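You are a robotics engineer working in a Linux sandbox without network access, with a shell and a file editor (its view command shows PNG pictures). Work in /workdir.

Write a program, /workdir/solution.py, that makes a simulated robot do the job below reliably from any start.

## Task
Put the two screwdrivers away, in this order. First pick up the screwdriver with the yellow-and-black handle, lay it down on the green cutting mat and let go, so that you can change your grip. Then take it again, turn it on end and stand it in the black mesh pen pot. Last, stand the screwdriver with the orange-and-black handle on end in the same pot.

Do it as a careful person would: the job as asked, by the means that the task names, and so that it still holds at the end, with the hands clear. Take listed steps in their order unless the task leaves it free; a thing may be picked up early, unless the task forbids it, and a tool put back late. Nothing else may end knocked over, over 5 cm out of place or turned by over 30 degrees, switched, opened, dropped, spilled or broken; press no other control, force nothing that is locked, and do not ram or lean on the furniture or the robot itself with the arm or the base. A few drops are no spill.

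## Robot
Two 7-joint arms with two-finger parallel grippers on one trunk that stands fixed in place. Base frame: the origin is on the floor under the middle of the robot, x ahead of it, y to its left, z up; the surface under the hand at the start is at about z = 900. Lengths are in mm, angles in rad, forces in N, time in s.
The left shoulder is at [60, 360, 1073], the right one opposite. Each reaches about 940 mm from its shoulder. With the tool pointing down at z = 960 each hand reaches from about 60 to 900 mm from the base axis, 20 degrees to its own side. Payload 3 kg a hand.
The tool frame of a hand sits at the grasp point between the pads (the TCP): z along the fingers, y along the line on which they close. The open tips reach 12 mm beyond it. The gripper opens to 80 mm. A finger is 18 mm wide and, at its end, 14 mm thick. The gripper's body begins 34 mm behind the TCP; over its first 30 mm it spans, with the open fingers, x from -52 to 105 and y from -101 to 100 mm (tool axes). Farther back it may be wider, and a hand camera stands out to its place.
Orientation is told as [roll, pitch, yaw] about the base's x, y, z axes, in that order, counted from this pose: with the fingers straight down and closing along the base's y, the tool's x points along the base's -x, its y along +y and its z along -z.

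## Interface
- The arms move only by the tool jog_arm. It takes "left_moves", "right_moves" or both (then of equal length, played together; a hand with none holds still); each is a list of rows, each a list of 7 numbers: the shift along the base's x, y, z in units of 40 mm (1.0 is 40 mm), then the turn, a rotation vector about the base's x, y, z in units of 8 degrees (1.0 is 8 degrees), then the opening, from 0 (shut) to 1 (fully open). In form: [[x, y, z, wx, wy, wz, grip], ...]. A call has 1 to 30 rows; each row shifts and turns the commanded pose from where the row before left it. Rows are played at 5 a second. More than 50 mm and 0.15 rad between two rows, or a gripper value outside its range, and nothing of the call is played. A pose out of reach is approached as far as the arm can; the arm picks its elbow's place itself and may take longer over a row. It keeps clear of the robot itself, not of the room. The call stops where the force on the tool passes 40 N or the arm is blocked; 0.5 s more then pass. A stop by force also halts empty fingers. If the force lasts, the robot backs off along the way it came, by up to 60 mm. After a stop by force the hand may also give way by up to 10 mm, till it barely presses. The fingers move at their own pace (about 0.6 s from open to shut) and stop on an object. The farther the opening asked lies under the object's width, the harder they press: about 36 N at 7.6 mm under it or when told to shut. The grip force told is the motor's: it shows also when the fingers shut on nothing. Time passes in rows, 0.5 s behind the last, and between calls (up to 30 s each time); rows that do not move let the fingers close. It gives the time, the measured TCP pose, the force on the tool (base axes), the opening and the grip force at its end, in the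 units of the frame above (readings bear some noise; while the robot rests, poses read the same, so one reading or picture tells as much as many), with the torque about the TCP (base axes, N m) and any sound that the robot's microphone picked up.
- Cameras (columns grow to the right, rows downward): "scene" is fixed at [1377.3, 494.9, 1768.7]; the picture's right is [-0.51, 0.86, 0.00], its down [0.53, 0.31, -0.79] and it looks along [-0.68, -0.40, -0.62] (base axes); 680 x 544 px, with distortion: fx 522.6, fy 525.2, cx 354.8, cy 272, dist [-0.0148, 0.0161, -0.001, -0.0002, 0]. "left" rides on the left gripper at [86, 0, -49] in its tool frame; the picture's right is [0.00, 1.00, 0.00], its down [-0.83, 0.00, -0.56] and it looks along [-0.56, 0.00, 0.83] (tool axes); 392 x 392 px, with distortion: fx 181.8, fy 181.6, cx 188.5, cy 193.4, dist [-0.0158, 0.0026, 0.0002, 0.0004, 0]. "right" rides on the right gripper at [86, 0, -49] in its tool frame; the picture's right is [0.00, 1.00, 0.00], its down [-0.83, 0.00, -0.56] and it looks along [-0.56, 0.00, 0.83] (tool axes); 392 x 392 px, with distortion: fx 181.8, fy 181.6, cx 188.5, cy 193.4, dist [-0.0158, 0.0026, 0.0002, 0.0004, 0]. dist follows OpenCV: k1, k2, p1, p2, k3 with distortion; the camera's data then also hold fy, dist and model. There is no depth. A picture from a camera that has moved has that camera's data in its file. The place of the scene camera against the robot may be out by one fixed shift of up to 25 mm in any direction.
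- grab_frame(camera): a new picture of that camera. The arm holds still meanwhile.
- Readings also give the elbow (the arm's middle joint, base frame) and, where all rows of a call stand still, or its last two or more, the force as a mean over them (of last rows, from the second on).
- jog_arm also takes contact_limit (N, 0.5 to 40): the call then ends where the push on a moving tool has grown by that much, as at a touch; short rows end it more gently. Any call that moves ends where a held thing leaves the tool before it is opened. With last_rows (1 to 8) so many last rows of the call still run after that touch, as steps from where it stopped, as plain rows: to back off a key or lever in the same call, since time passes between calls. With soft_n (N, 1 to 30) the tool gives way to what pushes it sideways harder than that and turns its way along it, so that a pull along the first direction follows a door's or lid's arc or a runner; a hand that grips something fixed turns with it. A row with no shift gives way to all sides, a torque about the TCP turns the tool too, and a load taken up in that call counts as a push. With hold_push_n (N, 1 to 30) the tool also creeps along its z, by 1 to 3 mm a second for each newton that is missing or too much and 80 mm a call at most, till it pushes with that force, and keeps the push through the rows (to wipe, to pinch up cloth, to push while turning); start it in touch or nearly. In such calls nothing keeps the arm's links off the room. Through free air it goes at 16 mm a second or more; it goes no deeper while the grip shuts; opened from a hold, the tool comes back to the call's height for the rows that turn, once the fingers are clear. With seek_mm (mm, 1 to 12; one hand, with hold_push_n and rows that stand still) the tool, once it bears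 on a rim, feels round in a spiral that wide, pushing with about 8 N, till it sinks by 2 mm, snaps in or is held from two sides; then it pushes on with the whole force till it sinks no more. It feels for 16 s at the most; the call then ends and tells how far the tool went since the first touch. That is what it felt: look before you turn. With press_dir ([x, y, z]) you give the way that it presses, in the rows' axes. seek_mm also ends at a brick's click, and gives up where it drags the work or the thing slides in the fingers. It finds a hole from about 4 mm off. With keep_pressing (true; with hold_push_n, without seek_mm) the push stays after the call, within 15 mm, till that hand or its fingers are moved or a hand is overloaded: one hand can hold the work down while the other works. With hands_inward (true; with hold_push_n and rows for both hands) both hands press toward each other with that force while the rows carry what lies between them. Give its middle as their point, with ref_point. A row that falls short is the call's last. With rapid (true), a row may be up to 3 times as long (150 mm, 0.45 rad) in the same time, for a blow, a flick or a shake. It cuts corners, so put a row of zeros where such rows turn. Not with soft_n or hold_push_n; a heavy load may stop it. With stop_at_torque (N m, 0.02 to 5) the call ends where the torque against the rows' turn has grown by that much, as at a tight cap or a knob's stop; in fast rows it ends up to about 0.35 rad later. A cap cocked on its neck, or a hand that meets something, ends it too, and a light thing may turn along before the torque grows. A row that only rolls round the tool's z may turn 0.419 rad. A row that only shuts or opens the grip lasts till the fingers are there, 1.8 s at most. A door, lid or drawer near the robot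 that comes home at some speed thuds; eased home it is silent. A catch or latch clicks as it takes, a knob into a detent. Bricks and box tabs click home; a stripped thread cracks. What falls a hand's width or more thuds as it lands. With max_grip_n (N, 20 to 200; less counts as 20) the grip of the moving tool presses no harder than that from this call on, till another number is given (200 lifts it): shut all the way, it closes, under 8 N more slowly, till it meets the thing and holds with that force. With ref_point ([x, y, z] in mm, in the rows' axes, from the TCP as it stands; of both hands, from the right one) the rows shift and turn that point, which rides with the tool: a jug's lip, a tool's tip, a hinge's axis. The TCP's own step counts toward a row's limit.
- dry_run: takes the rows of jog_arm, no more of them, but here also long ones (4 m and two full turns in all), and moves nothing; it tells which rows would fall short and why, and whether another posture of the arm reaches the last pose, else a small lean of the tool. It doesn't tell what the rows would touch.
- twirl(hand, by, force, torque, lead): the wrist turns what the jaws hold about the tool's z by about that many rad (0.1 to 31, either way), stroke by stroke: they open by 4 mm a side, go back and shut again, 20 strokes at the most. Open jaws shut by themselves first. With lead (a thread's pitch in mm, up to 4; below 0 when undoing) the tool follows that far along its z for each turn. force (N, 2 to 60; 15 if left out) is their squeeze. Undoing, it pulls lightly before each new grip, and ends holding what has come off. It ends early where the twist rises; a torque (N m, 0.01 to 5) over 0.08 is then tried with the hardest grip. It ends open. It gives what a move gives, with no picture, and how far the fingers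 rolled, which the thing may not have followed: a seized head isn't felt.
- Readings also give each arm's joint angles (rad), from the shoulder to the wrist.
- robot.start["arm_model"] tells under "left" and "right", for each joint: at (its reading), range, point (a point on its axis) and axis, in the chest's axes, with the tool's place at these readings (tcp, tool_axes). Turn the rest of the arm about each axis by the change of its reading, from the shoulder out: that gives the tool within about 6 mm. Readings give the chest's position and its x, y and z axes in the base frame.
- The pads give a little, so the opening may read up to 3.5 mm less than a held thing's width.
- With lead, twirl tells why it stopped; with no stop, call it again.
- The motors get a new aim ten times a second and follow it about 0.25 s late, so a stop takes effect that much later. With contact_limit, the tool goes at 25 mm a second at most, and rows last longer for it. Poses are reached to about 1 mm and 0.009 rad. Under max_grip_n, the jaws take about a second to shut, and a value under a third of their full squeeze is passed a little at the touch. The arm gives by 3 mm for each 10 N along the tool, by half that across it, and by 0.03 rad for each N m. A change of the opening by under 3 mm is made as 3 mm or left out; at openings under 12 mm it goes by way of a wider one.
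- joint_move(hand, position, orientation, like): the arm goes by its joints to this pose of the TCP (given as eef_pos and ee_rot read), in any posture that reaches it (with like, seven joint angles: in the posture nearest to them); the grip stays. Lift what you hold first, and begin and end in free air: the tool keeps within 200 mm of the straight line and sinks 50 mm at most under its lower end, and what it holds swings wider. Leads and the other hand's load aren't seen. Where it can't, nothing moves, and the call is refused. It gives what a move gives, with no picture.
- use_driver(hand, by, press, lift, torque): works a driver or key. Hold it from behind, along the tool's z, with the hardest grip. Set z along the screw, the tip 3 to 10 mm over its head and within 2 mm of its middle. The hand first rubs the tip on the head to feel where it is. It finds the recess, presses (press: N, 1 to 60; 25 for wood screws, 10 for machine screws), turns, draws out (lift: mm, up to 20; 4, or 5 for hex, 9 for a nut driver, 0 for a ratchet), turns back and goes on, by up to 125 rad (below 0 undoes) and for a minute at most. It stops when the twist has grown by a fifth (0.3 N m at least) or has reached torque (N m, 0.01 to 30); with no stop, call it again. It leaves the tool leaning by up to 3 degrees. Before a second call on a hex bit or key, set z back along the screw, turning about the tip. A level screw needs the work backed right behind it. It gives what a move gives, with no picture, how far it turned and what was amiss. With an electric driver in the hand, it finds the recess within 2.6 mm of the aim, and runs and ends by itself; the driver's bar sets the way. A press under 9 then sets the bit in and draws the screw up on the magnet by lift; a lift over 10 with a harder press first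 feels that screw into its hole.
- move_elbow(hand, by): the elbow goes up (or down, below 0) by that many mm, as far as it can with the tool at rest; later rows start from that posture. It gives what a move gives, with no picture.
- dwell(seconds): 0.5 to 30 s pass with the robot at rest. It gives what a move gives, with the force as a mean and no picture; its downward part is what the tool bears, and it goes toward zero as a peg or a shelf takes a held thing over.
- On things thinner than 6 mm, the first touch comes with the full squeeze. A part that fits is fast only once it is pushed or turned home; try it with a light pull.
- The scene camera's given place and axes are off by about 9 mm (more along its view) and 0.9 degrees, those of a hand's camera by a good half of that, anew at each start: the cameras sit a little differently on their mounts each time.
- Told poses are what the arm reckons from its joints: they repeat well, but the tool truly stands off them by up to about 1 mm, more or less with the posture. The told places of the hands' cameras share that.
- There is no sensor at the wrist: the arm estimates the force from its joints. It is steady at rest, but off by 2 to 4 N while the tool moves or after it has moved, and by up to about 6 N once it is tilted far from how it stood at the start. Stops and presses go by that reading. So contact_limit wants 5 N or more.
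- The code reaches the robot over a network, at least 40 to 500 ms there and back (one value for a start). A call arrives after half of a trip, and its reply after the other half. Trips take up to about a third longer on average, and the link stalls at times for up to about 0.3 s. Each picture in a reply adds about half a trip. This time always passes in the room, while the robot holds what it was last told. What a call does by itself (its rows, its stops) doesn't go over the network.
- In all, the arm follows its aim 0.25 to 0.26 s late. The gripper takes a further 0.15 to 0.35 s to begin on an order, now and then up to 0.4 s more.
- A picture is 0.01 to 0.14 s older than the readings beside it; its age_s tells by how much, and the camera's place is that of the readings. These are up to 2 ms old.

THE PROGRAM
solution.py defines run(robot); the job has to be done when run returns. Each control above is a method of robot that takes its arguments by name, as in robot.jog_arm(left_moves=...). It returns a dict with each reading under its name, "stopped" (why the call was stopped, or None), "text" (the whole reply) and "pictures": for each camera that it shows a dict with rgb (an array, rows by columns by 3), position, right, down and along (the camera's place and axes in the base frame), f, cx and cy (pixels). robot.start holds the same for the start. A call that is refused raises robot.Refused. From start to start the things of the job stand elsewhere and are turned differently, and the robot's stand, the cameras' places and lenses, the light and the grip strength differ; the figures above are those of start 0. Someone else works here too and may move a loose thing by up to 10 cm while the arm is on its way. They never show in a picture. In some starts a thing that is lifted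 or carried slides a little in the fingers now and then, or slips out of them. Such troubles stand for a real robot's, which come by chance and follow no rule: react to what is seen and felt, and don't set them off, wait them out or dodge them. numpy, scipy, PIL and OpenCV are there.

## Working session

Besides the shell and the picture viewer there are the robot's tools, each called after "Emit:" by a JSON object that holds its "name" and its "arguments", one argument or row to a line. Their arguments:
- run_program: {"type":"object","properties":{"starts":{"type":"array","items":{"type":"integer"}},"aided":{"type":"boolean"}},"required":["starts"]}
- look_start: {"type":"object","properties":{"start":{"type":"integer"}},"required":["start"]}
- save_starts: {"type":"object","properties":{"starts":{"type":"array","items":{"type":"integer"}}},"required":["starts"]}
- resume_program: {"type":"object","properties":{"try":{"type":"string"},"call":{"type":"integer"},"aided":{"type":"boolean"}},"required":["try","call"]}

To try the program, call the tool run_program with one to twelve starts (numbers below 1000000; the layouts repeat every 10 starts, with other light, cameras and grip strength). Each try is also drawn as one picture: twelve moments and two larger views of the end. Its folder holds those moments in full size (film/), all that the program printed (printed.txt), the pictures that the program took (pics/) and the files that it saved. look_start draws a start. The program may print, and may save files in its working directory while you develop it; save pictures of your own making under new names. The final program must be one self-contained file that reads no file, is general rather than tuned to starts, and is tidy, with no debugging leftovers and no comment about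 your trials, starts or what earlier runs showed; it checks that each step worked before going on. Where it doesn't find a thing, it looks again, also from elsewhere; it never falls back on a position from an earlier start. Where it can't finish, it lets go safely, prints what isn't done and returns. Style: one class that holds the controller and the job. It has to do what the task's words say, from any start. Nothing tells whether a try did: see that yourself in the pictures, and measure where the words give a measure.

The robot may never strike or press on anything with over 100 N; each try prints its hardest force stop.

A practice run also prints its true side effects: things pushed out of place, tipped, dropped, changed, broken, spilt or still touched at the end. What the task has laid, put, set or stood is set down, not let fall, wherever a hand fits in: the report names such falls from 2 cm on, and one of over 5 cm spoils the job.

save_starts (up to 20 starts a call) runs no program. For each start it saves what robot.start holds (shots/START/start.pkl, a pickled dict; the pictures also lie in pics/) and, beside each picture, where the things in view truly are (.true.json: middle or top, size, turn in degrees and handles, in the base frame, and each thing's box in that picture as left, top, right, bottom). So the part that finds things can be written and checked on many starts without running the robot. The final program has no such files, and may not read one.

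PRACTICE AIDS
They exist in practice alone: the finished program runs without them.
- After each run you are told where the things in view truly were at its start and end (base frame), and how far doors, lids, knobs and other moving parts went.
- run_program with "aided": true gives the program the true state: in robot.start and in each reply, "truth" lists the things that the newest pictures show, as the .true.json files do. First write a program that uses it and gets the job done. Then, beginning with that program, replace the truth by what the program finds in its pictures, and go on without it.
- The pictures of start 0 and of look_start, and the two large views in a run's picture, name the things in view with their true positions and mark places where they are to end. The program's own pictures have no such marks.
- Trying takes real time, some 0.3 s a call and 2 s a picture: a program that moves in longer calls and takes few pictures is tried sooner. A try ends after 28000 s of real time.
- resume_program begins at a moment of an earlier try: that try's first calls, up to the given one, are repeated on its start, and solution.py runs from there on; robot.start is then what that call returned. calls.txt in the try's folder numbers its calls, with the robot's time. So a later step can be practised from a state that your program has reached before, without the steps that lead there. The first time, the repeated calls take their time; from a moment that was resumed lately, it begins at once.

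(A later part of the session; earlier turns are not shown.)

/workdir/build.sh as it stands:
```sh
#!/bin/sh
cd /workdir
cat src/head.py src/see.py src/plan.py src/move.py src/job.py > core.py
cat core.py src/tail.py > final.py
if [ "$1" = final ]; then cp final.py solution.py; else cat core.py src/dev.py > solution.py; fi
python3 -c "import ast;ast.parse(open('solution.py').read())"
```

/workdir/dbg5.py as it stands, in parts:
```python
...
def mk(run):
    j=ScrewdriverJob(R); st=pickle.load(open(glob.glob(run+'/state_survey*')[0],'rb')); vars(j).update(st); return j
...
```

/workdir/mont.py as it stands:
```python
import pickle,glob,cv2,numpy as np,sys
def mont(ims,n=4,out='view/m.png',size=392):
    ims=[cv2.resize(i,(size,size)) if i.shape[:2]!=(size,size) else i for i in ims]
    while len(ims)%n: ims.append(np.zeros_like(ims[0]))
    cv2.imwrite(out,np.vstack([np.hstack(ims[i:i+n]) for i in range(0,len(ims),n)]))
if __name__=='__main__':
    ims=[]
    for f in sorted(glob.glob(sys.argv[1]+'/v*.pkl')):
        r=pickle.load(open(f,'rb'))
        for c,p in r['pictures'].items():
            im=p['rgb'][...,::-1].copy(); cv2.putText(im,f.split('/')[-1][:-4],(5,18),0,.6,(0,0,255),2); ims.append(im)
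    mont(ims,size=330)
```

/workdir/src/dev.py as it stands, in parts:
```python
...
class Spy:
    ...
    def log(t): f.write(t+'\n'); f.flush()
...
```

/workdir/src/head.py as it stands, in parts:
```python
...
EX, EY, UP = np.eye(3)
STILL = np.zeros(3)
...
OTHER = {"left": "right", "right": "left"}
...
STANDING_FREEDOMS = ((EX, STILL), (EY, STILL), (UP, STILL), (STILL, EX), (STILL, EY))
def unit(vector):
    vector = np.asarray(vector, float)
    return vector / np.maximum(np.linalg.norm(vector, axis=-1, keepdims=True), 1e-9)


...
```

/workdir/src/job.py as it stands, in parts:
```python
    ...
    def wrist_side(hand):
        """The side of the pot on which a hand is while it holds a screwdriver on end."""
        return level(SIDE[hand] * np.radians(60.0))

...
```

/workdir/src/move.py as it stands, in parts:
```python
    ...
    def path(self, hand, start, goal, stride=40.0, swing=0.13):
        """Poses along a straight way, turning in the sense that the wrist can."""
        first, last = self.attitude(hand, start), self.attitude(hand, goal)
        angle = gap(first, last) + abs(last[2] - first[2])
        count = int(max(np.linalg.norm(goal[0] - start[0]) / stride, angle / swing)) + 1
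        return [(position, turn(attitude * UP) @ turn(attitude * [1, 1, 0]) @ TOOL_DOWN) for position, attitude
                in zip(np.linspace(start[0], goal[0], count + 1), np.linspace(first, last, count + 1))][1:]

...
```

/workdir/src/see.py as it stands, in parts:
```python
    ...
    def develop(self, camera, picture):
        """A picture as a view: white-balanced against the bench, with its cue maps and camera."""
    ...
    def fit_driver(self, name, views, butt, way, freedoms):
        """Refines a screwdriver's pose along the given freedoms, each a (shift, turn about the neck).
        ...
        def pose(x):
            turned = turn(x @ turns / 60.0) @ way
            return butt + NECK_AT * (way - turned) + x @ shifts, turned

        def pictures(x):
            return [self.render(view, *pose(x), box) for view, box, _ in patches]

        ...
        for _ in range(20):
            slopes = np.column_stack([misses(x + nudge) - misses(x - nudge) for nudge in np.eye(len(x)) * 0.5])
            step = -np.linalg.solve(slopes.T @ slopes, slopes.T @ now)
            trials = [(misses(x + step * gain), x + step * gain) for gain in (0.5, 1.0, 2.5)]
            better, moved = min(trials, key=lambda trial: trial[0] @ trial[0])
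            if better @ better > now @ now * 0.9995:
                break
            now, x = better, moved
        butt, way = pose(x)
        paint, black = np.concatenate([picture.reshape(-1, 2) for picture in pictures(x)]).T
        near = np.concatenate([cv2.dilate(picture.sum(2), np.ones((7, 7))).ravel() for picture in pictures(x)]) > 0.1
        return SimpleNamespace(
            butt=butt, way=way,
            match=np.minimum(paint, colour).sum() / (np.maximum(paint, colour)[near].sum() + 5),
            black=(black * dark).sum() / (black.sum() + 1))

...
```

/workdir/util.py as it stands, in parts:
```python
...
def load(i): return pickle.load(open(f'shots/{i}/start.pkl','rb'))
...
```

```bash
cd /workdir && sed -n 236,460p src/job.py; cat src/tail.py src/dev.py; cat dbg10.py
```

```text
        self.find(name)
        driver = self.lying[name]
        if on_plan(self.plan.mat, driver.butt + np.array([[10.0], [LENGTH - 30]]) * driver.way).min() < 0.5:
            raise RuntimeError(f"the {name} screwdriver does not lie on the mat")
        self.laid_on_mat = True

    # ------------------------------------------------------------------ standing in the pot

    @staticmethod
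    def wrist_side(hand):
        """The side of the pot on which a hand is while it holds a screwdriver on end."""
        return level(SIDE[hand] * np.radians(60.0))

    def place_in_pot(self, hand):
        """Where a butt is to stand, from the pot's axis, and the room that a handle has there.

        The first screwdriver stands by the wall across from where the other hand will come; the
        second as far from the first as can be.
        """
        if not self.standing:
            return -17.0 * self.wrist_side(OTHER[hand]), np.inf
        places = 17.5 * level(np.radians(np.arange(0, 360, 5)))
        along = np.arange(10.0, LENGTH, 10.0)
        radius = np.interp(along, [45, 81, 104, 110], [16, 12.5, 12.5, 3])
        axis = np.array([driver.butt + along[:, None] * driver.way for driver in self.standing.values()])
        room = (gap(places[:, None, None], axis) - radius).min((1, 2)) - HANDLE_RADIUS
        return places[room.argmax()], room.max()

    def check_standing(self, views):
        """Notes which screwdrivers these views, one from each side, show standing in the pot."""
        drivers = {name: self.see_standing(name, views) for name in HUES}
        self.standing = {name: driver for name, driver in drivers.items() if driver}

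    def look_into_pot(self):
        self.find_pot(self.sweep())
        self.check_standing([self.watch_pot(hand) for hand in SIDE])

    def beside_pot(self, hand):
        """The pose in which the held screwdriver is on end beside the pot, its butt higher than the rim."""
        back = self.wrist_side(hand)
        return self.placing(self.held[hand], at_height(self.pot + 105 * back, POT_RIM_Z + 25), UP, back)

    def turn_on_end(self, hand):
        """Carries the held screwdriver to a free place near the pot and, rising from there, turns it on end."""
        upright = self.beside_pot(hand)
        for height, distance, bearing, heading in product(
                CARRYING_HEIGHTS, (175, 215), (60, 75, 90, 105), (40, 55, 20)):
            pose = (at_height(self.pot + distance * level(SIDE[hand] * np.radians(bearing)), height),
                    self.placing(self.held[hand], STILL, -level(SIDE[hand] * np.radians(heading)), UP)[1])
            if self.wrist_room(hand, pose) > 0.1 and self.is_clear(hand, [pose, upright]):
                self.carry(hand, pose)
                self.go(hand, upright, stride=20.0)
                return
        raise RuntimeError("there is no room by the pot to turn the screwdriver on end")

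    def follow_pot(self, hand):
        """The other hand's view of the pot. If the pot has been moved, the held screwdriver is first taken beside it."""
        for _ in range(3):
            last, view = self.pot, self.watch_pot(OTHER[hand])
            if gap(self.pot, last) < 30:
                return view
            self.carry(hand, self.beside_pot(hand))
            self.go(hand, self.beside_pot(hand), stride=20.0)
        raise RuntimeError("the pot does not stay in its place")

    def line_up(self, hand, view, offset):
        """Brings the held screwdriver upright over its place in the pot, guided by the other hand's camera."""
        held, way = self.held[hand], unit(UP + 0.015 * unit(offset))
        for attempt in range(8):
            seen = self.see_held(hand, view)
            if seen.match < 0.4:
                raise RuntimeError(f"the {held.name} screwdriver is not seen in the hand")
            position, axes = self.pose(hand)
            held.butt, held.way = axes.T @ (seen.butt - position), axes.T @ seen.way
            over = at_height(self.pot + offset, POT_RIM_Z + 25)
            if max(gap(seen.butt, over), 100 * np.linalg.norm(seen.way - way)) < 1.4 + 0.3 * attempt:
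                return
            self.go(hand, self.placing(held, over, way, self.wrist_side(hand)), stride=15.0, slack=0.7)
            view = self.follow_pot(hand)
        raise RuntimeError(f"the {held.name} screwdriver could not be lined up with the pot")

    def sink(self, hand):
        """Lowers the held screwdriver into the pot. Returns whether it is seen to stand on the pot's floor."""
        held = self.held[hand]
        position, axes = self.pose(hand)
        seated = POT_FLOOR_Z - (axes @ held.butt)[2]
        goal = at_height(position, seated - 10), axes
        if not self.lower(hand, goal, seated + 6) and self.pose(hand)[0][2] < seated + POT_HEIGHT - 15:
            self.lower(hand, goal, seated + 6, touch=9.0)
        seen = self.see_held(hand, self.watch_pot(OTHER[hand]), may_swing=False)
        return seen.match > 0.2 and gap(seen.butt, self.pot) < POT_RADIUS - 5 and seen.butt[2] < POT_FLOOR_Z + 10

    def comes_out(self, hand, over):
        """Draws the held screwdriver up to a pose again, unless the pot is seen to rise with it."""
        stuck = self.pose(hand)
        if stuck[0][2] < over[0][2] - 35:
            self.go(hand, raised(stuck, stuck[0][2] + 20), stride=5.0)
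            pot = self.see_pot(self.look(OTHER[hand]), free_height=True)
            if not pot or pot.foot[2] > BENCH_Z + 10:
                self.lower(hand, stuck, stuck[0][2] + 5)
                return False
        self.go(hand, over, stride=10.0)
        return True

    def set_in_pot(self, hand):
        """Stands the screwdriver that is held on end in the pot, lets go, backs off and checks."""
        view = self.follow_pot(hand)
        for name, driver in self.standing.items():
            if self.driver_match(name, view, (self.pot + driver.butt)[None], driver.way[None])[0] < 0.9:
                raise RuntimeError(f"the {name} screwdriver has shifted in the pot")
        name, offset = self.held[hand].name, self.place_in_pot(hand)[0]
        for share in (1.0, 0.8, 1.15):
            self.line_up(hand, view, share * offset)
            over = self.pose(hand)
            if self.sink(hand) or not self.comes_out(hand, over):
                break
            view = self.follow_pot(hand)
        else:
            raise RuntimeError(f"the {name} screwdriver did not go down into the pot")
        self.held[hand], self.lying[name] = None, None
        self.standing[name] = SimpleNamespace(butt=offset, way=UP)
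        for opening in (0.2, 0.45):
            self.set_opening(hand, opening)
        position, axes = self.pose(hand)
        self.go(hand, (position - 100 * axes[:, 2], axes), stride=15.0, slack=5.0)
        self.set_opening(hand, 1.0)
        self.check_standing([self.look(hand), self.watch_pot(OTHER[hand])])
        if name not in self.standing:
            raise RuntimeError(f"the {name} screwdriver is not seen in the pot")

    def stand_in_pot(self, name):
        """Takes a lying screwdriver and stands it in the pot; if only a carrying grip fits, lays it where there is room."""
        hand = self.pick_up(name, to_stand=True)
        if self.held[hand].grip in SHAFT_GRIPS:
            self.turn_on_end(hand)
            self.set_in_pot(hand)
        else:
            self.lay_down(hand, on_mat=False)

    def make_room(self, hand):
        """Takes the screwdriver that leans across the pot by its shaft and stands it by the wall."""
        (name, leaning), = self.standing.items()
        driver, back = SimpleNamespace(butt=self.pot + leaning.butt, way=leaning.way), self.wrist_side(hand)
        along, lean, _ = grip = SHAFT_GRIPS[-1]
        way = turn(lean * EY) @ EX
        position, axes = self.placing(SimpleNamespace(butt=-along * way, way=way), driver.butt, driver.way, back)
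        self.opening[hand] = 0.45
        self.go(hand, (position - 70 * axes[:, 2], axes), stride=15.0, slack=5.0)
        self.go(hand, (position, axes), stride=10.0)
        if not self.close_on(hand, name, driver, grip):
            self.go(hand, (position - 100 * axes[:, 2], axes), stride=15.0, slack=5.0)
            raise RuntimeError(f"the {name} screwdriver could not be gripped in the pot")
        self.standing = {}
        for z in (POT_FLOOR_Z + 15, POT_RIM_Z + 25):
            self.go(hand, self.placing(self.held[hand], at_height(self.pot, z), UP, back), stride=8.0)
        self.set_in_pot(hand)

    # ------------------------------------------------------------------ the job

    def stand_back(self):
        """Lays down what a hand still holds and draws both hands back."""
        for hand in sorted(SIDE, key=lambda hand: bool(self.held[hand])):
            if self.held[hand]:
                self.lay_down(hand, on_mat=False)
            if self.opening[hand] < 1.0:
                self.set_opening(hand, 1.0)
            self.park(hand)

    def let_go(self):
        """Lowers what a hand still holds straight down till it rests, and opens the hand."""
        for hand in SIDE:
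            with suppress(Exception):
                if self.held[hand]:
                    self.lower(hand, raised(self.pose(hand), BENCH_Z + HANDLE_RADIUS), BENCH_Z + 25)
            self.held[hand] = None
            with suppress(Exception):
                self.set_opening(hand, 1.0)
                self.park(hand)

    def recover(self):
        """After a setback: empties and clears the hands and sees what is in the pot."""
        try:
            self.stand_back()
        except Exception:
            self.let_go()
        if self.laid_on_mat:
            with suppress(Exception):
                self.look_into_pot()

    def steps_left(self):
        """What is still to do, in order, each as its words and its action."""
        steps = [("look the bench over", self.survey)] if self.plan is None else []
        if not self.laid_on_mat:
            steps.append(("lay the yellow screwdriver on the mat", partial(self.lay_on_mat, "yellow")))
        if len(self.standing) == 1 and self.place_in_pot("left")[1] < -4:
            steps.append(("make room in the pot", partial(self.make_room, "left")))
        return steps + [(f"stand the {name} screwdriver in the pot", partial(self.stand_in_pot, name))
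                        for name in HUES if name not in self.standing]

    def run(self):
        self.overviews = [self.develop(hand, self.robot.start["pictures"][hand]) for hand in SIDE]
        faults = 0
        for _ in range(24):
            try:
                if self.steps_left():
                    self.steps_left()[0][1]()
                if not self.steps_left():
                    self.stand_back()
                    print("Both screwdrivers stand in the pot.")
                    return
            except Exception as setback:
                print(f"Setback: {setback}.")
                self.recover()
                faults += "slipped" not in str(setback)
                if faults == 6:
                    break
        self.let_go()
        print("Not done: " + "; ".join(words for words, _ in self.steps_left()) + ".")


def run(robot):
    ScrewdriverJob(robot).run()


import pickle, time, traceback
TN={'yellow':'flat screwdriver','orange':'cross screwdriver','pot':'pen pot'}
def fmt(x):
    if isinstance(x,SimpleNamespace): return '{'+' '.join(f'{k}={fmt(v)}' for k,v in vars(x).items() if k not in('rgb','light','dark','colour','unmasked','green','pale','room','told_eye','told_axes','focal','centre','dist','axes'))+'}'
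    if isinstance(x,np.ndarray): return str(np.round(x,2 if np.abs(x).max(initial=0)<1.1 else 1).tolist()) if x.size<8 and x.ndim<2 else 'arr'
    if isinstance(x,(float,np.floating)): return f'{x:.2f}'
    if isinstance(x,(tuple,list)): return '('+','.join(fmt(v) for v in x)+')'
    if isinstance(x,dict): return '{'+','.join(f'{k}:{fmt(v)}' for k,v in x.items())+'}'
    return str(x)[:90]
def tr(k,t):
    c=np.array(t['centre'])
    if k=='pot': return f"pot {fmt(c)} tilt {t['tilt']}"
    if c[2]>945: return f"{k} centre {fmt(c)}"
    w=level(np.radians(t['yaw'])); return f"{k} butt {fmt(c-w*(t['size'][0]/2+3))} way {fmt(w)}"
class Spy:
    def __init__(s,robot,log): s.r=robot; s.log=log; s.start=robot.start; s.Refused=robot.Refused; s.n=0; s.k=0; s.T={}; s.t=0
    def __getattr__(s,name):
        def call(**kw):
            r=getattr(s.r,name)(**kw); s.k+=1; s.t=r.get('time_s',s.t)
            if name=='grab_frame':
                s.n+=1; pickle.dump(r,open(f"v{s.n:02d}_{kw['camera']}.pkl",'wb'))
                T={t['name']:t for t in r.get('truth',[])}
                s.log(f"PIC v{s.n:02d} {kw['camera']} call {s.k} "+' '.join(tr(k,T[v]) for k,v in TN.items() if v in T))
            elif name=='jog_arm':
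                h='left' if 'left_moves' in kw else 'right'
                s.log(f"  jog {s.k} {h} n{len(kw[h+'_moves'])} {kw.get('contact_limit','')} t {s.t} at {r[h+'_eef_pos']} w {r[h+'_width']} g {r[h+'_grasp_force']} F {r[h+'_ft_force']} q7 {r[h+'_joint angles'][6]} {(r['stopped'] or '')[:110]} {'SOUND '+str(r.get('sound')) if r.get('sound') else ''}")
            elif name=='dry_run' and 'every row' not in r['text']: s.log('  dry '+r['text'][:300])
            return r
        return call
def run(robot):
    f=open('log.txt','w')
    def log(t): f.write(t+'\n'); f.flush()
    job=ScrewdriverJob(Spy(robot,log))
    def wrap_(name):
        fn=getattr(job,name)
        def w(*a,**k):
            t=time.process_time()
            if name in('turn_on_end',): pickle.dump({k:v for k,v in vars(job).items() if k in('plan','pot','lying','mount','held','standing')},open(f'state_{name}_{job.robot.k}.pkl','wb'))
            try: r=fn(*a,**k)
            except Exception as e:
                log(f'{name} RAISED {e!r}'+('' if isinstance(e,RuntimeError) else traceback.format_exc())); raise
            log(f"{name}({','.join(x for x in a if isinstance(x,str))}) -> {fmt(r)} [{time.process_time()-t:.1f}s]")
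            if name in('choose_spot','survey'): pickle.dump({k:v for k,v in vars(job).items() if k in('plan','pot','lying','mount','held')},open(f'state_{name}_{job.robot.k}.pkl','wb'))
            return r
        setattr(job,name,w)
    for n in ('see_pot','solve_mount','see_lying','see_held','see_standing','still_there','choose_grip','choose_spot','sink','survey','lay_on_mat','stand_in_pot','pick_up','stand_back','line_up','make_room','place_in_pot','comes_out','look_into_pot','turn_on_end','carry','recover'): wrap_(n)
    fd=job.fit_driver
    def fit(name,view,butt,way,fr):
        r=fd(name,view,butt,way,fr); log(f'    fit {name} {fmt(r)}'); return r
    job.fit_driver=fit
    dm=job.driver_match
    def match(name,view,butts,ways):
        r=dm(name,view,butts,ways)
        if len(r)==1: log(f'    match {name} {r[0]:.2f}')
        return r
    job.driver_match=match
    job.run()
from dbg5 import *
import re,ast
ims=[]
for run in ('runs/009_start9','runs/009_start7'):
    j=mk(run); L=open(run+'/log.txt').read().split('\n'); n=0
    for i,l in enumerate(L):
        if l.startswith('see_held') and n<4 and '90' not in l.split(']')[0][-6:]:
            n+=1
            f=[x for x in L[:i] if x.startswith('PIC')][-1].split(); name=L[i-1].split()[1]
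            b=np.array(ast.literal_eval(re.search(r'butt=(\[.*?\])',l).group(1))); w=unit(ast.literal_eval(re.search(r'way=(\[.*?\])',l).group(1)))
            r=pickle.load(open(f'{run}/{f[1]}_{f[2]}.pkl','rb')); v=j.develop(f[2],r['pictures'][f[2]])
            S=4; im=cv2.resize(r['pictures'][f[2]]['rgb'][...,::-1],None,fx=S,fy=S,interpolation=cv2.INTER_CUBIC)
            f2=j.fit_driver(name,[v],b,w,STANDING_FREEDOMS); print(l[:110],'->',f2.butt.round(1),f2.way.round(2),round(f2.match,2))
            for bb,ww,col in((b,w,(255,0,255)),):
                for _,o in j.outlines(v,bb,ww): cv2.polylines(im,[np.int32((o+.5)*S)],True,col,1)
                p=project(v,bb+np.array([[106],[214]])*ww)[0]; cv2.line(im,tuple(np.int32((p[0]+.5)*S)),tuple(np.int32((p[1]+.5)*S)),col,1)
            c=np.int32(project(v,b+100*w)[0]*S); x0=max(c[0]-110,0); y0=max(c[1]-400,0)
            crop=np.zeros((760,220,3),np.uint8); q=im[y0:y0+760,x0:x0+220]; crop[:q.shape[0],:q.shape[1]]=q; ims.append(crop)
cv2.imwrite('view/m.png',np.hstack(ims))
```

```bash
cd /workdir && cat dbg5.py | head -40; python3 dbg10.py; grep -n "see_held\|fit " runs/009_start9/log.txt | head -40
```

```text
import pickle,sys,numpy as np,cv2
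from core import *
from mont import mont
class R:
    start={}
TN={'yellow':'flat screwdriver','orange':'cross screwdriver','pot':'pen pot'}
def tpose(r,name):
    t={t['name']:t for t in r['truth']}[TN[name]]
    c=np.array(t['centre']); w=unit(c-t['handles'][0]); return c-w*(t['size'][0]/2+3),w,t
import glob
def mk(run):
    j=ScrewdriverJob(R); st=pickle.load(open(glob.glob(run+'/state_survey*')[0],'rb')); vars(j).update(st); return j
if __name__=='__main__':
    run='runs/007_start6'; j=mk(run); ims=[]
    for f,name,fb,fw in [('v16_right','yellow',[494.1, 9.2, 1020.1],[-0.09, 0.0, 1.0]),('v17_right','yellow',[428.3, -73.5, 1023.9],[-0.03, 0.12, 0.99]),('v24_left','orange',[491.3, -179.1, 1020.6],[-0.09, 0.12, 0.99]),('v25_left','orange',[418.8, -69.8, 1022.3],[-0.0, -0.02, 1.0])]:
        r=pickle.load(open(f'{run}/{f}.pkl','rb')); cam=f.split('_')[1]
        v=j.develop(cam,r['pictures'][cam]); b,w,t=tpose(r,name); print(t)
        S=4; im=cv2.resize(r['pictures'][cam]['rgb'][...,::-1],None,fx=S,fy=S,interpolation=cv2.INTER_CUBIC)
        for bb,ww,col in((b,w,(0,255,0)),(np.array(fb),unit(fw),(255,0,255))):
            for _,o in j.outlines(v,bb,ww): cv2.polylines(im,[np.int32((o+.5)*S)],True,col,1)
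            p=project(v,bb+np.array([[106],[214]])*ww)[0]; cv2.line(im,tuple(np.int32((p[0]+.5)*S)),tuple(np.int32((p[1]+.5)*S)),col,1)
        c=np.int32(project(v,b+100*w)[0]*S); x0=max(c[0]-200,0); y0=max(c[1]-430,0)
        ims.append(im[y0:y0+800,x0:x0+400])
    cv2.imwrite('view/m.png',np.hstack(ims))
see_held(left) -> {butt=[522.8, 3.3, 1022.7] way=[-0.06, -0.09, 0.99] match=0.44 black=0.71} [0.0s] -> [ 522.     4.7 1022.6] [-0.05 -0.1   0.99] 0.84
see_held(left) -> {butt=[457.8, -79.3, 1023.8] way=[-0.0, 0.03, 1.0] match=0.64 black=0.85} [0.0s] -> [ 455.9  -76.6 1022.5] [0.01 0.02 1.  ] 0.85
see_held(right) -> {butt=[521.9, -188.9, 1018.8] way=[-0.06, 0.09, 0.99] match=0.53 black=0.80} [0.0s] -> [ 520.6 -189.6 1019.9] [-0.04  0.13  0.99] 0.82
see_held(right) -> {butt=[477.6, -106.3, 1024.1] way=[0.01, -0.01, 1.0] match=0.60 black=0.85} [0.0s] -> [ 474.2 -111.4 1022.4] [0.04 0.01 1.  ] 0.82
see_held(left) -> {butt=[480.0, 58.9, 1024.7] way=[-0.05, -0.09, 0.99] match=0.51 black=0.87} [0.0s] -> [ 479.    66.4 1021. ] [-0.04 -0.06  1.  ] 0.82
see_held(left) -> {butt=[415.5, -19.5, 1020.9] way=[0.0, 0.02, 1.0] match=0.71 black=0.90} [0.0s] -> [ 414.2  -16.2 1018.2] [-0.01  0.05  1.  ] 0.85
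see_held(right) -> {butt=[481.1, -135.7, 1023.9] way=[-0.05, 0.1, 0.99] match=0.64 black=0.89} [0.0s] -> [ 479.4 -139.  1023.2] [-0.03  0.12  0.99] 0.84
see_held(right) -> {butt=[433.7, -50.3, 1023.0] way=[0.01, -0.01, 1.0] match=0.64 black=0.90} [0.0s] -> [ 432.   -52.6 1022.1] [ 0.03 -0.01  1.  ] 0.84
31:    fit yellow {butt=[412.8, 235.5, 915.5] way=[0.21, -0.98, 0.0] match=0.74 black=0.88}
32:    fit yellow {butt=[433.6, 134.4, 915.5] way=[-0.21, 0.98, 0.0] match=0.59 black=0.82}
33:    fit yellow {butt=[709.6, -311.9, 915.5] way=[-0.64, -0.77, 0.0] match=0.11 black=0.74}
34:    fit yellow {butt=[763.5, 36.6, 918.5] way=[0.91, -0.42, 0.0] match=0.16 black=0.57}
36:    fit yellow {butt=[721.2, -604.5, 915.5] way=[0.9, -0.45, 0.0] match=0.12 black=0.91}
38:    fit yellow {butt=[411.5, 235.7, 915.5] way=[0.23, -0.97, 0.0] match=0.66 black=0.85}
39:    fit yellow {butt=[434.4, 135.0, 915.5] way=[-0.22, 0.98, 0.0] match=0.55 black=0.78}
41:    fit yellow {butt=[407.7, 229.5, 915.5] way=[0.25, -0.97, 0.0] match=0.77 black=0.49}
42:    fit yellow {butt=[636.4, -525.4, 915.5] way=[-0.0, 1.0, 0.0] match=0.28 black=0.88}
44:    fit yellow {butt=[408.4, 231.2, 915.5] way=[0.29, -0.96, 0.0] match=0.41 black=0.80}
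46:    fit yellow {butt=[410.4, 230.7, 915.5] way=[0.22, -0.98, 0.0] match=0.83 black=0.89}
48:    fit yellow {butt=[409.5, 230.1, 915.5] way=[0.23, -0.97, 0.0] match=0.66 black=0.71}
50:    fit yellow {butt=[413.2, 234.4, 915.5] way=[0.2, -0.98, 0.0] match=0.69 black=0.82}
51:    fit yellow {butt=[433.7, 132.4, 915.5] way=[-0.19, 0.98, 0.0] match=0.39 black=0.88}
53:    fit yellow {butt=[407.4, 233.0, 915.5] way=[0.26, -0.96, 0.0] match=0.71 black=0.85}
54:    fit yellow {butt=[562.9, -318.6, 915.5] way=[0.83, -0.56, 0.0] match=0.12 black=0.77}
56:    fit yellow {butt=[611.4, -563.1, 915.5] way=[0.24, 0.97, 0.0] match=0.32 black=0.40}
57:    fit yellow {butt=[422.9, 236.7, 915.5] way=[0.1, -1.0, 0.0] match=0.72 black=0.00}
59:    fit orange {butt=[901.3, 131.8, 918.5] way=[-0.94, -0.34, 0.0] match=0.32 black=0.68}
60:    fit orange {butt=[783.1, 193.9, 918.5] way=[-0.76, 0.65, 0.0] match=0.33 black=0.88}
61:    fit orange {butt=[786.0, 274.8, 918.5] way=[-0.26, 0.97, 0.0] match=0.33 black=0.36}
62:    fit orange {butt=[883.3, 42.5, 918.5] way=[-0.76, -0.64, 0.0] match=0.23 black=0.55}
64:    fit orange {butt=[523.0, -351.4, 915.5] way=[-0.97, 0.22, 0.0] match=0.74 black=0.87}
65:    fit orange {butt=[421.6, -328.7, 915.5] way=[0.98, -0.22, 0.0] match=0.53 black=0.84}
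66:    fit orange {butt=[809.7, 93.0, 918.5] way=[0.35, -0.94, 0.0] match=0.33 black=0.47}
67:    fit orange {butt=[887.8, -22.6, 918.5] way=[-0.98, 0.22, 0.0] match=0.27 black=0.58}
69:    fit orange {butt=[809.9, 185.0, 918.5] way=[-0.76, 0.65, 0.0] match=0.36 black=0.89}
70:    fit orange {butt=[840.5, 189.8, 918.5] way=[-0.28, -0.96, 0.0] match=0.27 black=0.91}
71:    fit orange {butt=[749.1, 272.4, 918.5] way=[0.17, 0.99, 0.0] match=0.34 black=0.37}
73:    fit orange {butt=[521.2, -351.4, 915.5] way=[-0.98, 0.22, 0.0] match=0.66 black=0.82}
74:    fit orange {butt=[419.8, -328.2, 915.5] way=[0.97, -0.23, 0.0] match=0.57 black=0.81}
75:    fit orange {butt=[589.2, -661.6, 915.5] way=[1.0, -0.04, 0.0] match=0.30 black=0.31}
77:    fit orange {butt=[422.3, -320.8, 915.5] way=[0.95, -0.3, 0.0] match=0.55 black=0.77}
78:    fit orange {butt=[521.4, -350.2, 915.5] way=[-0.96, 0.27, 0.0] match=0.59 black=0.90}
80:    fit orange {butt=[524.6, -338.8, 915.5] way=[-0.99, 0.12, 0.0] match=0.50 black=0.63}
82:    fit orange {butt=[734.9, 352.7, 918.5] way=[-0.57, -0.82, 0.0] match=0.26 black=0.47}
83:    fit orange {butt=[802.5, -92.3, 918.5] way=[-0.05, 1.0, 0.0] match=0.11 black=0.62}
84:    fit orange {butt=[812.8, 100.6, 918.5] way=[0.29, -0.96, 0.0] match=0.30 black=0.55}
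85:    fit orange {butt=[838.0, 3.2, 918.5] way=[-0.23, 0.97, 0.0] match=0.27 black=0.49}
87:    fit orange {butt=[520.0, -346.4, 915.5] way=[-0.97, 0.22, 0.0] match=0.58 black=0.89}
```

```bash
cd /workdir && cat > dbg11.py <<'E'
from dbg5 import *
import re,ast
for run in ('runs/009_start9','runs/009_start7','runs/009_start2'):
    j=mk(run); L=open(run+'/log.txt').read().split('\n'); n=0
    for i,l in enumerate(L):
        if l.startswith('see_held'):
            f=[x for x in L[:i] if x.startswith('PIC')][-1].split(); name=L[i-1].split()[1]
            b=np.array(ast.literal_eval(re.search(r'butt=(\[.*?\])',l).group(1))); w=unit(ast.literal_eval(re.search(r'way=(\[.*?\])',l).group(1)))
            r=pickle.load(open(f'{run}/{f[1]}_{f[2]}.pkl','rb')); v=j.develop(f[2],r['pictures'][f[2]])
            j.readings.update(r); hand=OTHER[f[2]]; pos,ax=j.pose(hand)
            fr=[(w,STILL),(np.cross(w,ax[:,1]),STILL),(STILL,ax[:,1])]
            f0=j.fit_driver(name,[v],b,w,[(STILL,STILL)])
            f1=j.fit_driver(name,[v],b,w,fr)
            f2=j.fit_driver(name,[v],b,w,fr+[(ax[:,1],STILL)])
            f3=j.fit_driver(name,[v],b,w,fr+[(STILL,np.cross(w,ax[:,1]))])
            f4=j.fit_driver(name,[v],b,w,STANDING_FREEDOMS)
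            def loc(f):
                ww=ax.T@f.way; bb=ax.T@(f.butt-pos); t=-bb@ww; p=bb+t*ww
                return f"{f.match:.2f} p{p[1:].round(1)} al{t:.0f} wy{np.degrees(ww[1]):.1f} wz{np.degrees(ww[2]):.1f}"
            print(run[-1],name[:3],re.search(r'match=(\S+)',l).group(1),'|',loc(f0),'|',loc(f1),'|',f"{f2.match:.2f} {f3.match:.2f}",'|',loc(f4))
E
python3 dbg11.py; diff <(sed -n '/def fit_driver/,/def driver_match/p' src_bak1/see.py) <(sed -n '/def fit_driver/,/def driver_match/p' src/see.py); diff <(sed -n '/def see_held/,/def see_standing/p' src_bak1/see.py) <(sed -n '/def see_held/,/def see_standing/p' src/see.py)
```

```text
1c1
<     def fit_driver(self, name, view, butt, way, freedoms):
---
>     def fit_driver(self, name, views, butt, way, freedoms):
8,13c8,17
<         corners = np.concatenate([outline for _, outline in self.outlines(view, butt, way)])
<         margin = 5 + 0.12 * np.ptp(corners, axis=0).max()
<         box = np.int32(np.clip(np.r_[corners.min(0) - margin, corners.max(0) + margin], 0, view.light.shape[::-1] * 2))
<         if min(box[2:] - box[:2]) < 6:
<             return SimpleNamespace(butt=butt, way=way, match=0.0, black=0.0)
<         colour, dark = (cue[box[1]:box[3], box[0]:box[2]] for cue in (view.colour[name], view.dark))
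---
>         patches = []
>         for view in views:
>             corners = np.concatenate([outline for _, outline in self.outlines(view, butt, way)])
>             margin = 5 + 0.12 * np.ptp(corners, axis=0).max()
>             box = np.int32(np.clip(np.r_[corners.min(0) - margin, corners.max(0) + margin], 0, view.light.shape[::-1] * 2))
>             if min(box[2:] - box[:2]) < 6:
>                 return SimpleNamespace(butt=butt, way=way, match=0.0, black=0.0)
>             patches.append((view, box, np.s_[box[1]:box[3], box[0]:box[2]]))
>         colour = np.concatenate([view.colour[name][cut].ravel() for view, _, cut in patches])
>         dark = np.concatenate([view.dark[cut].ravel() for view, _, cut in patches])
18a23,25
>         def pictures(x):
>             return [self.render(view, *pose(x), box) for view, box, _ in patches]
> 
20,21c27,28
<             paint, black = self.render(view, *pose(x), box)
<             return np.concatenate([0.05 * x, (paint - colour).ravel(), 0.5 * (black * (1 - dark)).ravel()])
---
>             paint, black = np.concatenate([picture.reshape(-1, 2) for picture in pictures(x)]).T
>             return np.concatenate([0.05 * x, paint - colour, 0.5 * black * (1 - dark)])
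34,35c41,42
<         paint, black = self.render(view, butt, way, box)
<         near = cv2.dilate(paint + black, np.ones((7, 7))) > 0.1
---
>         paint, black = np.concatenate([picture.reshape(-1, 2) for picture in pictures(x)]).T
>         near = np.concatenate([cv2.dilate(picture.sum(2), np.ones((7, 7))).ravel() for picture in pictures(x)]) > 0.1
12c12
<         return self.fit_driver(held.name, view, butts[best], ways[best], freedoms)
---
>         return self.fit_driver(held.name, [view], butts[best], ways[best], freedoms)Traceback (most recent call last):
  File "/workdir/dbg11.py", line 10, in <module>
    j.readings.update(r); hand=OTHER[f[2]]; pos,ax=j.pose(hand)
                                                   ~~~~~~^^^^^^
  File "/workdir/core.py", line 500, in pose
    return (np.array(self.readings[f"{hand}_eef_pos"], float),
                     ~~~~~~~~~~~~~^^^^^^^^^^^^^^^^^^^
KeyError: 'left_eef_pos'
```

```bash
cd /workdir && python3 - <<'E'
import pickle
r=pickle.load(open('runs/009_start9/v16_right.pkl','rb')) if __import__('os').path.exists('runs/009_start9/v16_right.pkl') else None
print(r.keys() if r else None)
E
ls runs/009_start9; grep -n -B8 "^see_held" runs/009_start9/log.txt | head -60; head -c 1500 runs/009_start9/calls.txt
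```

```text
None
calls.txt
film
film.png
log.txt
pics
printed.txt
solution.py
state_choose_spot_34.pkl
state_choose_spot_51.pkl
state_choose_spot_65.pkl
state_survey_24.pkl
v01_left.pkl
v02_right.pkl
v03_right.pkl
v04_right.pkl
v05_right.pkl
v06_left.pkl
v07_left.pkl
v08_left.pkl
v09_left.pkl
v10_left.pkl
v11_left.pkl
v12_left.pkl
v13_left.pkl
v14_left.pkl
v15_left.pkl
v16_left.pkl
v17_left.pkl
v18_left.pkl
v19_left.pkl
v20_left.pkl
v21_left.pkl
v22_right.pkl
v23_right.pkl
v24_right.pkl
v25_left.pkl
v26_right.pkl
v27_right.pkl
v28_right.pkl
v29_right.pkl
v30_left.pkl
v31_left.pkl
v32_left.pkl
v33_right.pkl
v34_left.pkl
204-  jog 85 left n8  t 141.8 at [520.0, -0.8, 1050.1] w 5.3 g 27.6 F [0.7, 0.6, -1.5] q7 1.555  
205-  jog 86 left n15  t 145.6 at [520.6, -0.3, 1169.0] w 5.3 g 28.1 F [4.1, -0.7, -1.2] q7 1.033  
206-  jog 87 right n21  t 150.5 at [518.7, -285.9, 1110.1] w 80.1 g 0.1 F [0.6, 2.3, -0.6] q7 0.785  
207-PIC v22 right call 88 yellow centre [521.0, -1.0, 1132.0] orange butt [521.7, -349.8, 915.0] way [-0.98, 0.21, 0.0] pot [468.0, -93.0, 949.0] tilt 0
208-see_pot() -> {foot=[466.1, -93.4, 900.0] rim=0.35 base=0.33 match=0.68} [0.1s]
209-bring_to_pot(left) -> {camera=right eye=[527.9, -319.8, 1206.3]} [0.1s]
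210-place_in_pot(left) -> ([-8.5, 14.7, -0.0],inf) [0.0s]
211-    fit yellow {butt=[522.8, 3.3, 1022.7] way=[-0.06, -0.09, 0.99] match=0.44 black=0.71}
212:see_held(left) -> {butt=[522.8, 3.3, 1022.7] way=[-0.06, -0.09, 0.99] match=0.44 black=0.71} [0.0s]
213-  jog 89 left n6  t 152.8 at [462.8, -66.8, 1168.7] w 5.3 g 28.1 F [4.6, 0.0, -2.6] q7 0.983  
214-PIC v23 right call 90 yellow centre [461.0, -72.0, 1133.0] orange butt [521.7, -349.8, 915.0] way [-0.98, 0.21, 0.0] pot [468.0, -93.0, 949.0] tilt 0
215-see_pot() -> {foot=[466.5, -93.2, 900.0] rim=0.36 base=0.32 match=0.68} [0.1s]
216-    fit yellow {butt=[457.8, -79.3, 1023.8] way=[-0.0, 0.03, 1.0] match=0.64 black=0.85}
217:see_held(left) -> {butt=[457.8, -79.3, 1023.8] way=[-0.0, 0.03, 1.0] match=0.64 black=0.85} [0.0s]
218-line_up(left) -> None [0.1s]
219-  jog 91 left n30 6.0 t 159.8 at [462.7, -67.0, 1046.8] w 5.3 g 28.1 F [7.8, -0.4, 1.2] q7 0.754 stopped in row 30 (left hand): the force on the tool changed by as much as was asked; the commanded pose now l 
220-PIC v24 right call 92 yellow centre [461.0, -72.0, 1011.0] orange butt [521.7, -349.8, 915.0] way [-0.98, 0.21, 0.0] pot [468.0, -93.0, 949.0] tilt 0
221-see_pot() -> {foot=[466.5, -93.0, 900.0] rim=0.29 base=0.32 match=0.61} [0.1s]
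222-    fit yellow {butt=[458.4, -78.6, 901.6] way=[-0.0, 0.03, 1.0] match=0.75 black=0.92}
223:see_held(left) -> {butt=[458.4, -78.6, 901.6] way=[-0.0, 0.03, 1.0] match=0.75 black=0.92} [0.0s]
--
264-  jog 115 left n21  t 204.1 at [518.0, 99.5, 1176.4] w 79.5 g 0.2 F [4.4, -0.3, -0.3] q7 1.019  
265-  jog 116 left n2  t 205.1 at [518.4, 100.5, 1111.1] w 79.5 g 0.0 F [2.9, 0.6, 0.3] q7 0.873  
266-PIC v30 left call 117 yellow centre [460.0, -77.0, 1010.0] orange centre [519.0, -184.0, 1126.0] pot [468.0, -93.0, 949.0] tilt 0
267-see_pot() -> {foot=[466.5, -91.6, 900.0] rim=0.28 base=0.31 match=0.59} [0.1s]
268-    match yellow 2.35
269-bring_to_pot(right) -> {camera=left eye=[526.6, 130.7, 1203.9]} [0.1s]
270-place_in_pot(right) -> ([10.0, -14.3, 0.0],1.93) [0.0s]
271-    fit orange {butt=[521.9, -188.9, 1018.8] way=[-0.06, 0.09, 0.99] match=0.53 black=0.80}
272:see_held(right) -> {butt=[521.9, -188.9, 1018.8] way=[-0.06, 0.09, 0.99] match=0.53 black=0.80} [0.0s]
273-  jog 118 right n6  t 207.4 at [483.8, -117.7, 1171.4] w 5.6 g 28.2 F [-1.3, 1.1, -0.4] q7 0.909  
274-  jog 119 right n1  t 208.3 at [483.2, -116.5, 1172.8] w 5.6 g 27.9 F [-1.0, 1.4, -1.8] q7 0.915  
275-  jog 120 right n1  t 209.2 at [483.0, -117.6, 1172.1] w 5.6 g 28.3 F [0.1, 1.4, -2.1] q7 0.913  
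276-  jog 121 right n1  t 210.1 at [482.9, -117.5, 1171.6] w 5.6 g 27.7 F [-1.1, 1.3, -1.2] q7 0.909  
277-  jog 122 right n1  t 211.0 at [484.3, -117.4, 1172.3] w 5.6 g 28.1 F [-0.5, 2.0, -1.6] q7 0.915  
278-PIC v31 left call 123 yellow centre [460.0, -77.0, 1010.0] orange centre [482.0, -113.0, 1131.0] pot [468.0, -93.0, 949.0] tilt 0
279-see_pot() -> {foot=[466.7, -92.0, 900.0] rim=0.29 base=0.31 match=0.60} [0.1s]
280-    fit orange {butt=[477.6, -106.3, 1024.1] way=[0.01, -0.01, 1.0] match=0.60 black=0.85}
281:see_held(right) -> {butt=[477.6, -106.3, 1024.1] way=[0.01, -0.01, 1.0] match=0.60 black=0.85} [0.0s]
282-line_up(right) -> None [0.1s]
283-  jog 124 right n30 6.0 t 218.1 at [484.7, -117.7, 1047.6] w 5.6 g 27.6 F [-0.3, 3.0, 1.3] q7 0.651 stopped in row 30 (right hand): the force on the tool changed by as much as was asked; the commanded pose now  
284-PIC v32 left call 125 yellow centre [460.0, -77.0, 1010.0] orange centre [482.0, -113.0, 1006.0] pot [468.0, -93.0, 949.0] tilt 0
285-see_pot() -> {foot=[466.5, -92.2, 900.0] rim=0.21 base=0.29 match=0.49} [0.1s]
286-    fit orange {butt=[478.2, -106.7, 900.1] way=[0.01, -0.01, 1.0] match=0.79 black=0.91}
287:see_held(right) -> {butt=[478.2, -106.7, 900.1] way=[0.01, -0.01, 1.0] match=0.79 black=0.91} [0.0s]
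1 2.1 s jog_arm
2 3.9 s jog_arm
3 4.1 s grab_frame
4 7.1 s jog_arm
5 9.9 s jog_arm
6 10.1 s grab_frame
7 10.8 s dry_run
8 13.8 s jog_arm
9 14.0 s grab_frame
10 14.6 s dry_run
11 19.4 s jog_arm
12 19.6 s grab_frame
13 22.3 s jog_arm
14 22.4 s grab_frame
15 27.7 s jog_arm
16 27.9 s dry_run
17 28.1 s dry_run
18 32.0 s jog_arm
19 32.2 s grab_frame
20 32.8 s dry_run
21 37.6 s jog_arm
22 37.8 s grab_frame
23 40.6 s jog_arm
24 40.7 s grab_frame
25 49.0 s jog_arm
26 49.2 s grab_frame
27 49.9 s dry_run
28 51.7 s jog_arm
29 51.9 s grab_frame
30 53.0 s jog_arm
31 56.8 s jog_arm
32 57.0 s grab_frame
33 58.5 s jog_arm
34 58.7 s dry_run
35 61.1 s jog_arm
36 64.6 s jog_arm
37 65.8 s jog_arm
38 67.4 s jog_arm
39 68.8 s jog_arm
40 69.9 s jog_arm
41 74.0 s jog_arm
42 77.3 s jog_arm
43 77.5 s grab_frame
44 78.1 s dry_run
45 80.0 s jog_arm
46 80.2 s grab_frame
47 81.2 s jog_arm
48 85.1 s jog_arm
49 85.3 s grab_frame
50 87.0 s jog_arm
51 87.2 s dry_run
52 88.7 s jog_arm
53 90.6 s jog_arm
54 91.7 s jog_arm
55 95.0 s jog_arm
56 98.3 s jog_arm
57 98.5 s grab_frame
58 99.3 s dry_run
59 101.2 s jog_arm
60 101.3 s grab_frame
61 102.5 s jog_arm
62 106.4 s jog_arm
63 106.6 s grab_frame
64 108.5 s jog_arm
65 108.8 s dry_run
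66 111.0 s jog_arm
67 113.7 s jog_arm
68 115.0 s jog_arm
69 120.1 s jog_arm
70 121.4 s jog_arm
71 123.1 s jog_arm
72 124.1 s jog_arm
73 125.4 s jog_arm
74 126.7 s jog_arm
75 126.9 s grab_frame
76 127.6 s grab_frame
77 128.3 s dry_run
78 130.5 s jog_arm
79 130.7 s grab_frame
80 131.7 s 
```

```bash
cd /workdir && cat > dbg11.py <<'E'
from dbg5 import *
import re,ast
for run in ('runs/009_start9','runs/009_start7','runs/009_start2'):
    j=mk(run); L=open(run+'/log.txt').read().split('\n'); n=0
    for i,l in enumerate(L):
        if l.startswith('see_held'):
            f=[x for x in L[:i] if x.startswith('PIC')][-1].split(); name=L[i-1].split()[1]
            b=np.array(ast.literal_eval(re.search(r'butt=(\[.*?\])',l).group(1))); w=unit(ast.literal_eval(re.search(r'way=(\[.*?\])',l).group(1)))
            r=pickle.load(open(f'{run}/{f[1]}_{f[2]}.pkl','rb')); v=j.develop(f[2],r['pictures'][f[2]])
            hand=OTHER[f[2]]; back=j.wrist_side(hand); y=np.cross(UP,back)
            fr=[(w,STILL),(np.cross(w,y),STILL),(STILL,y)]
            f0=j.fit_driver(name,[v],b,w,[(STILL,STILL)])
            f1=j.fit_driver(name,[v],b,w,fr)
            f4=j.fit_driver(name,[v],b,w,STANDING_FREEDOMS)
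            print(run[-1],name[:3],re.search(r'match=(\S+)',l).group(1),'| f0',round(f0.match,2),round(f0.black,2),'| f1',round(f1.match,2),(f1.butt-b).round(1),(f1.way-w).round(3),'| f4',round(f4.match,2),(f4.butt-b).round(1),(f4.way-w).round(3))
print(r.keys())
E
python3 dbg11.py
```

```text
9 yel 0.44 | f0 0.83 0.92 | f1 0.83 [ 0.4  0.7 -0.3] [0.001 0.001 0.   ] | f4 0.84 [-0.8  1.4 -0.1] [ 0.014 -0.013 -0.   ]
9 yel 0.64 | f0 0.86 0.91 | f1 0.86 [-0.1 -0.2 -0. ] [ 0.  0. -0.] | f4 0.85 [-1.9  2.7 -1.3] [ 0.013 -0.007  0.   ]
9 yel 0.75 | f0 0.82 0.92 | f1 0.81 [ 0.8  1.4 -0.2] [-0.011 -0.02   0.   ] | f4 0.82 [0.7 0.9 0.4] [-0.009 -0.022  0.   ]
9 ora 0.53 | f0 0.82 0.91 | f1 0.82 [ 0.1 -0.2 -0.1] [ 0.    -0.001  0.   ] | f4 0.82 [-1.3 -0.7  1.1] [ 0.02   0.04  -0.003]
9 ora 0.60 | f0 0.83 0.88 | f1 0.83 [-0.   0.1  0.1] [-0.002  0.004  0.   ] | f4 0.82 [-3.4 -5.1 -1.7] [ 0.029  0.019 -0.001]
9 ora 0.79 | f0 0.83 0.9 | f1 0.83 [0. 0. 0.] [0. 0. 0.] | f4 0.83 [0. 0. 0.] [0. 0. 0.]
7 yel 0.51 | f0 0.82 0.92 | f1 0.82 [0. 0. 0.] [0. 0. 0.] | f4 0.82 [-1.   7.5 -3.7] [0.007 0.032 0.003]
7 yel 0.71 | f0 0.86 0.94 | f1 0.86 [-0.1 -0.1 -0.1] [ 0.001  0.002 -0.   ] | f4 0.85 [-1.3  3.3 -2.7] [-0.006  0.034 -0.001]
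7 yel 0.77 | f0 0.79 0.94 | f1 0.79 [ 1.2  2.1 -0.5] [-0.013 -0.023  0.   ] | f4 0.8 [-0.7  5.4 -5.3] [-0.009 -0.002 -0.   ]
7 ora 0.64 | f0 0.85 0.91 | f1 0.85 [ 0.1 -0.1  0. ] [-0.002  0.003 -0.   ] | f4 0.84 [-1.7 -3.3 -0.7] [ 0.015  0.016 -0.001]
7 ora 0.64 | f0 0.85 0.92 | f1 0.85 [-0.2  0.3  0.1] [ 0.002 -0.004 -0.   ] | f4 0.84 [-1.7 -2.3 -0.9] [ 0.016  0.    -0.   ]
7 ora 0.77 | f0 0.83 0.92 | f1 0.83 [ 0.1 -0.2 -0.1] [-0.002  0.004  0.   ] | f4 0.83 [1.1 0.2 0.4] [-0.011  0.007  0.   ]
2 yel 0.49 | f0 0.84 0.92 | f1 0.84 [ 0.   0.1 -0. ] [0. 0. 0.] | f4 0.84 [-0.9  2.6 -0.9] [ 0.01  -0.006 -0.   ]
2 yel 0.72 | f0 0.86 0.93 | f1 0.85 [ 0.1  0.2 -0.2] [ 0.002  0.004 -0.   ] | f4 0.84 [-0.7  1.2 -0.6] [0.009 0.001 0.   ]
2 yel 0.76 | f0 0.82 0.94 | f1 0.82 [0.3 0.4 0. ] [-0.001 -0.002  0.   ] | f4 0.82 [ 0.6 -0.6  1.5] [ 0.002 -0.006  0.   ]
2 ora 0.68 | f0 0.85 0.93 | f1 0.85 [0. 0. 0.] [0. 0. 0.] | f4 0.84 [-1.7 -2.1 -0.1] [ 0.019  0.019 -0.001]
2 ora 0.68 | f0 0.85 0.92 | f1 0.85 [0. 0. 0.] [0. 0. 0.] | f4 0.84 [-1.5 -1.7 -0.1] [ 0.019  0.02  -0.   ]
2 ora 0.69 | f0 0.85 0.92 | f1 0.85 [0. 0. 0.] [0. 0. 0.] | f4 0.83 [-1.7 -3.  -1.1] [ 0.012  0.013 -0.   ]
2 ora 0.83 | f0 0.84 0.93 | f1 0.82 [ 1.3 -2.3 -0.4] [-0.018  0.031 -0.   ] | f4 0.83 [ 0.7 -1.2  0.3] [-0.009  0.027 -0.   ]
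dict_keys(['stopped', 'text', 'taken', 'truth', 'pictures'])
```

```bash
cd /workdir && python3 - <<'E'
s=open('src/see.py').read()
s=s.replace("""        butt, way = pose(x)
        paint, black = np.concatenate([picture.reshape(-1, 2) for picture in pictures(x)]).T
        near = np.concatenate([cv2.dilate(picture.sum(2), np.ones((7, 7))).ravel() for picture in pictures(x)]) > 0.1
        return SimpleNamespace(
            butt=butt, way=way,
""","""        paint, black = np.concatenate([picture.reshape(-1, 2) for picture in pictures(x)]).T
        near = np.concatenate([cv2.dilate(picture.sum(2), np.ones((7, 7))).ravel() for picture in pictures(x)]) > 0.1
        return SimpleNamespace(
            butt=pose(x)[0], way=pose(x)[1],
""")
open('src/see.py','w').write(s)
E
./build.sh; grep -c "" solution.py
```

```text
1129
```

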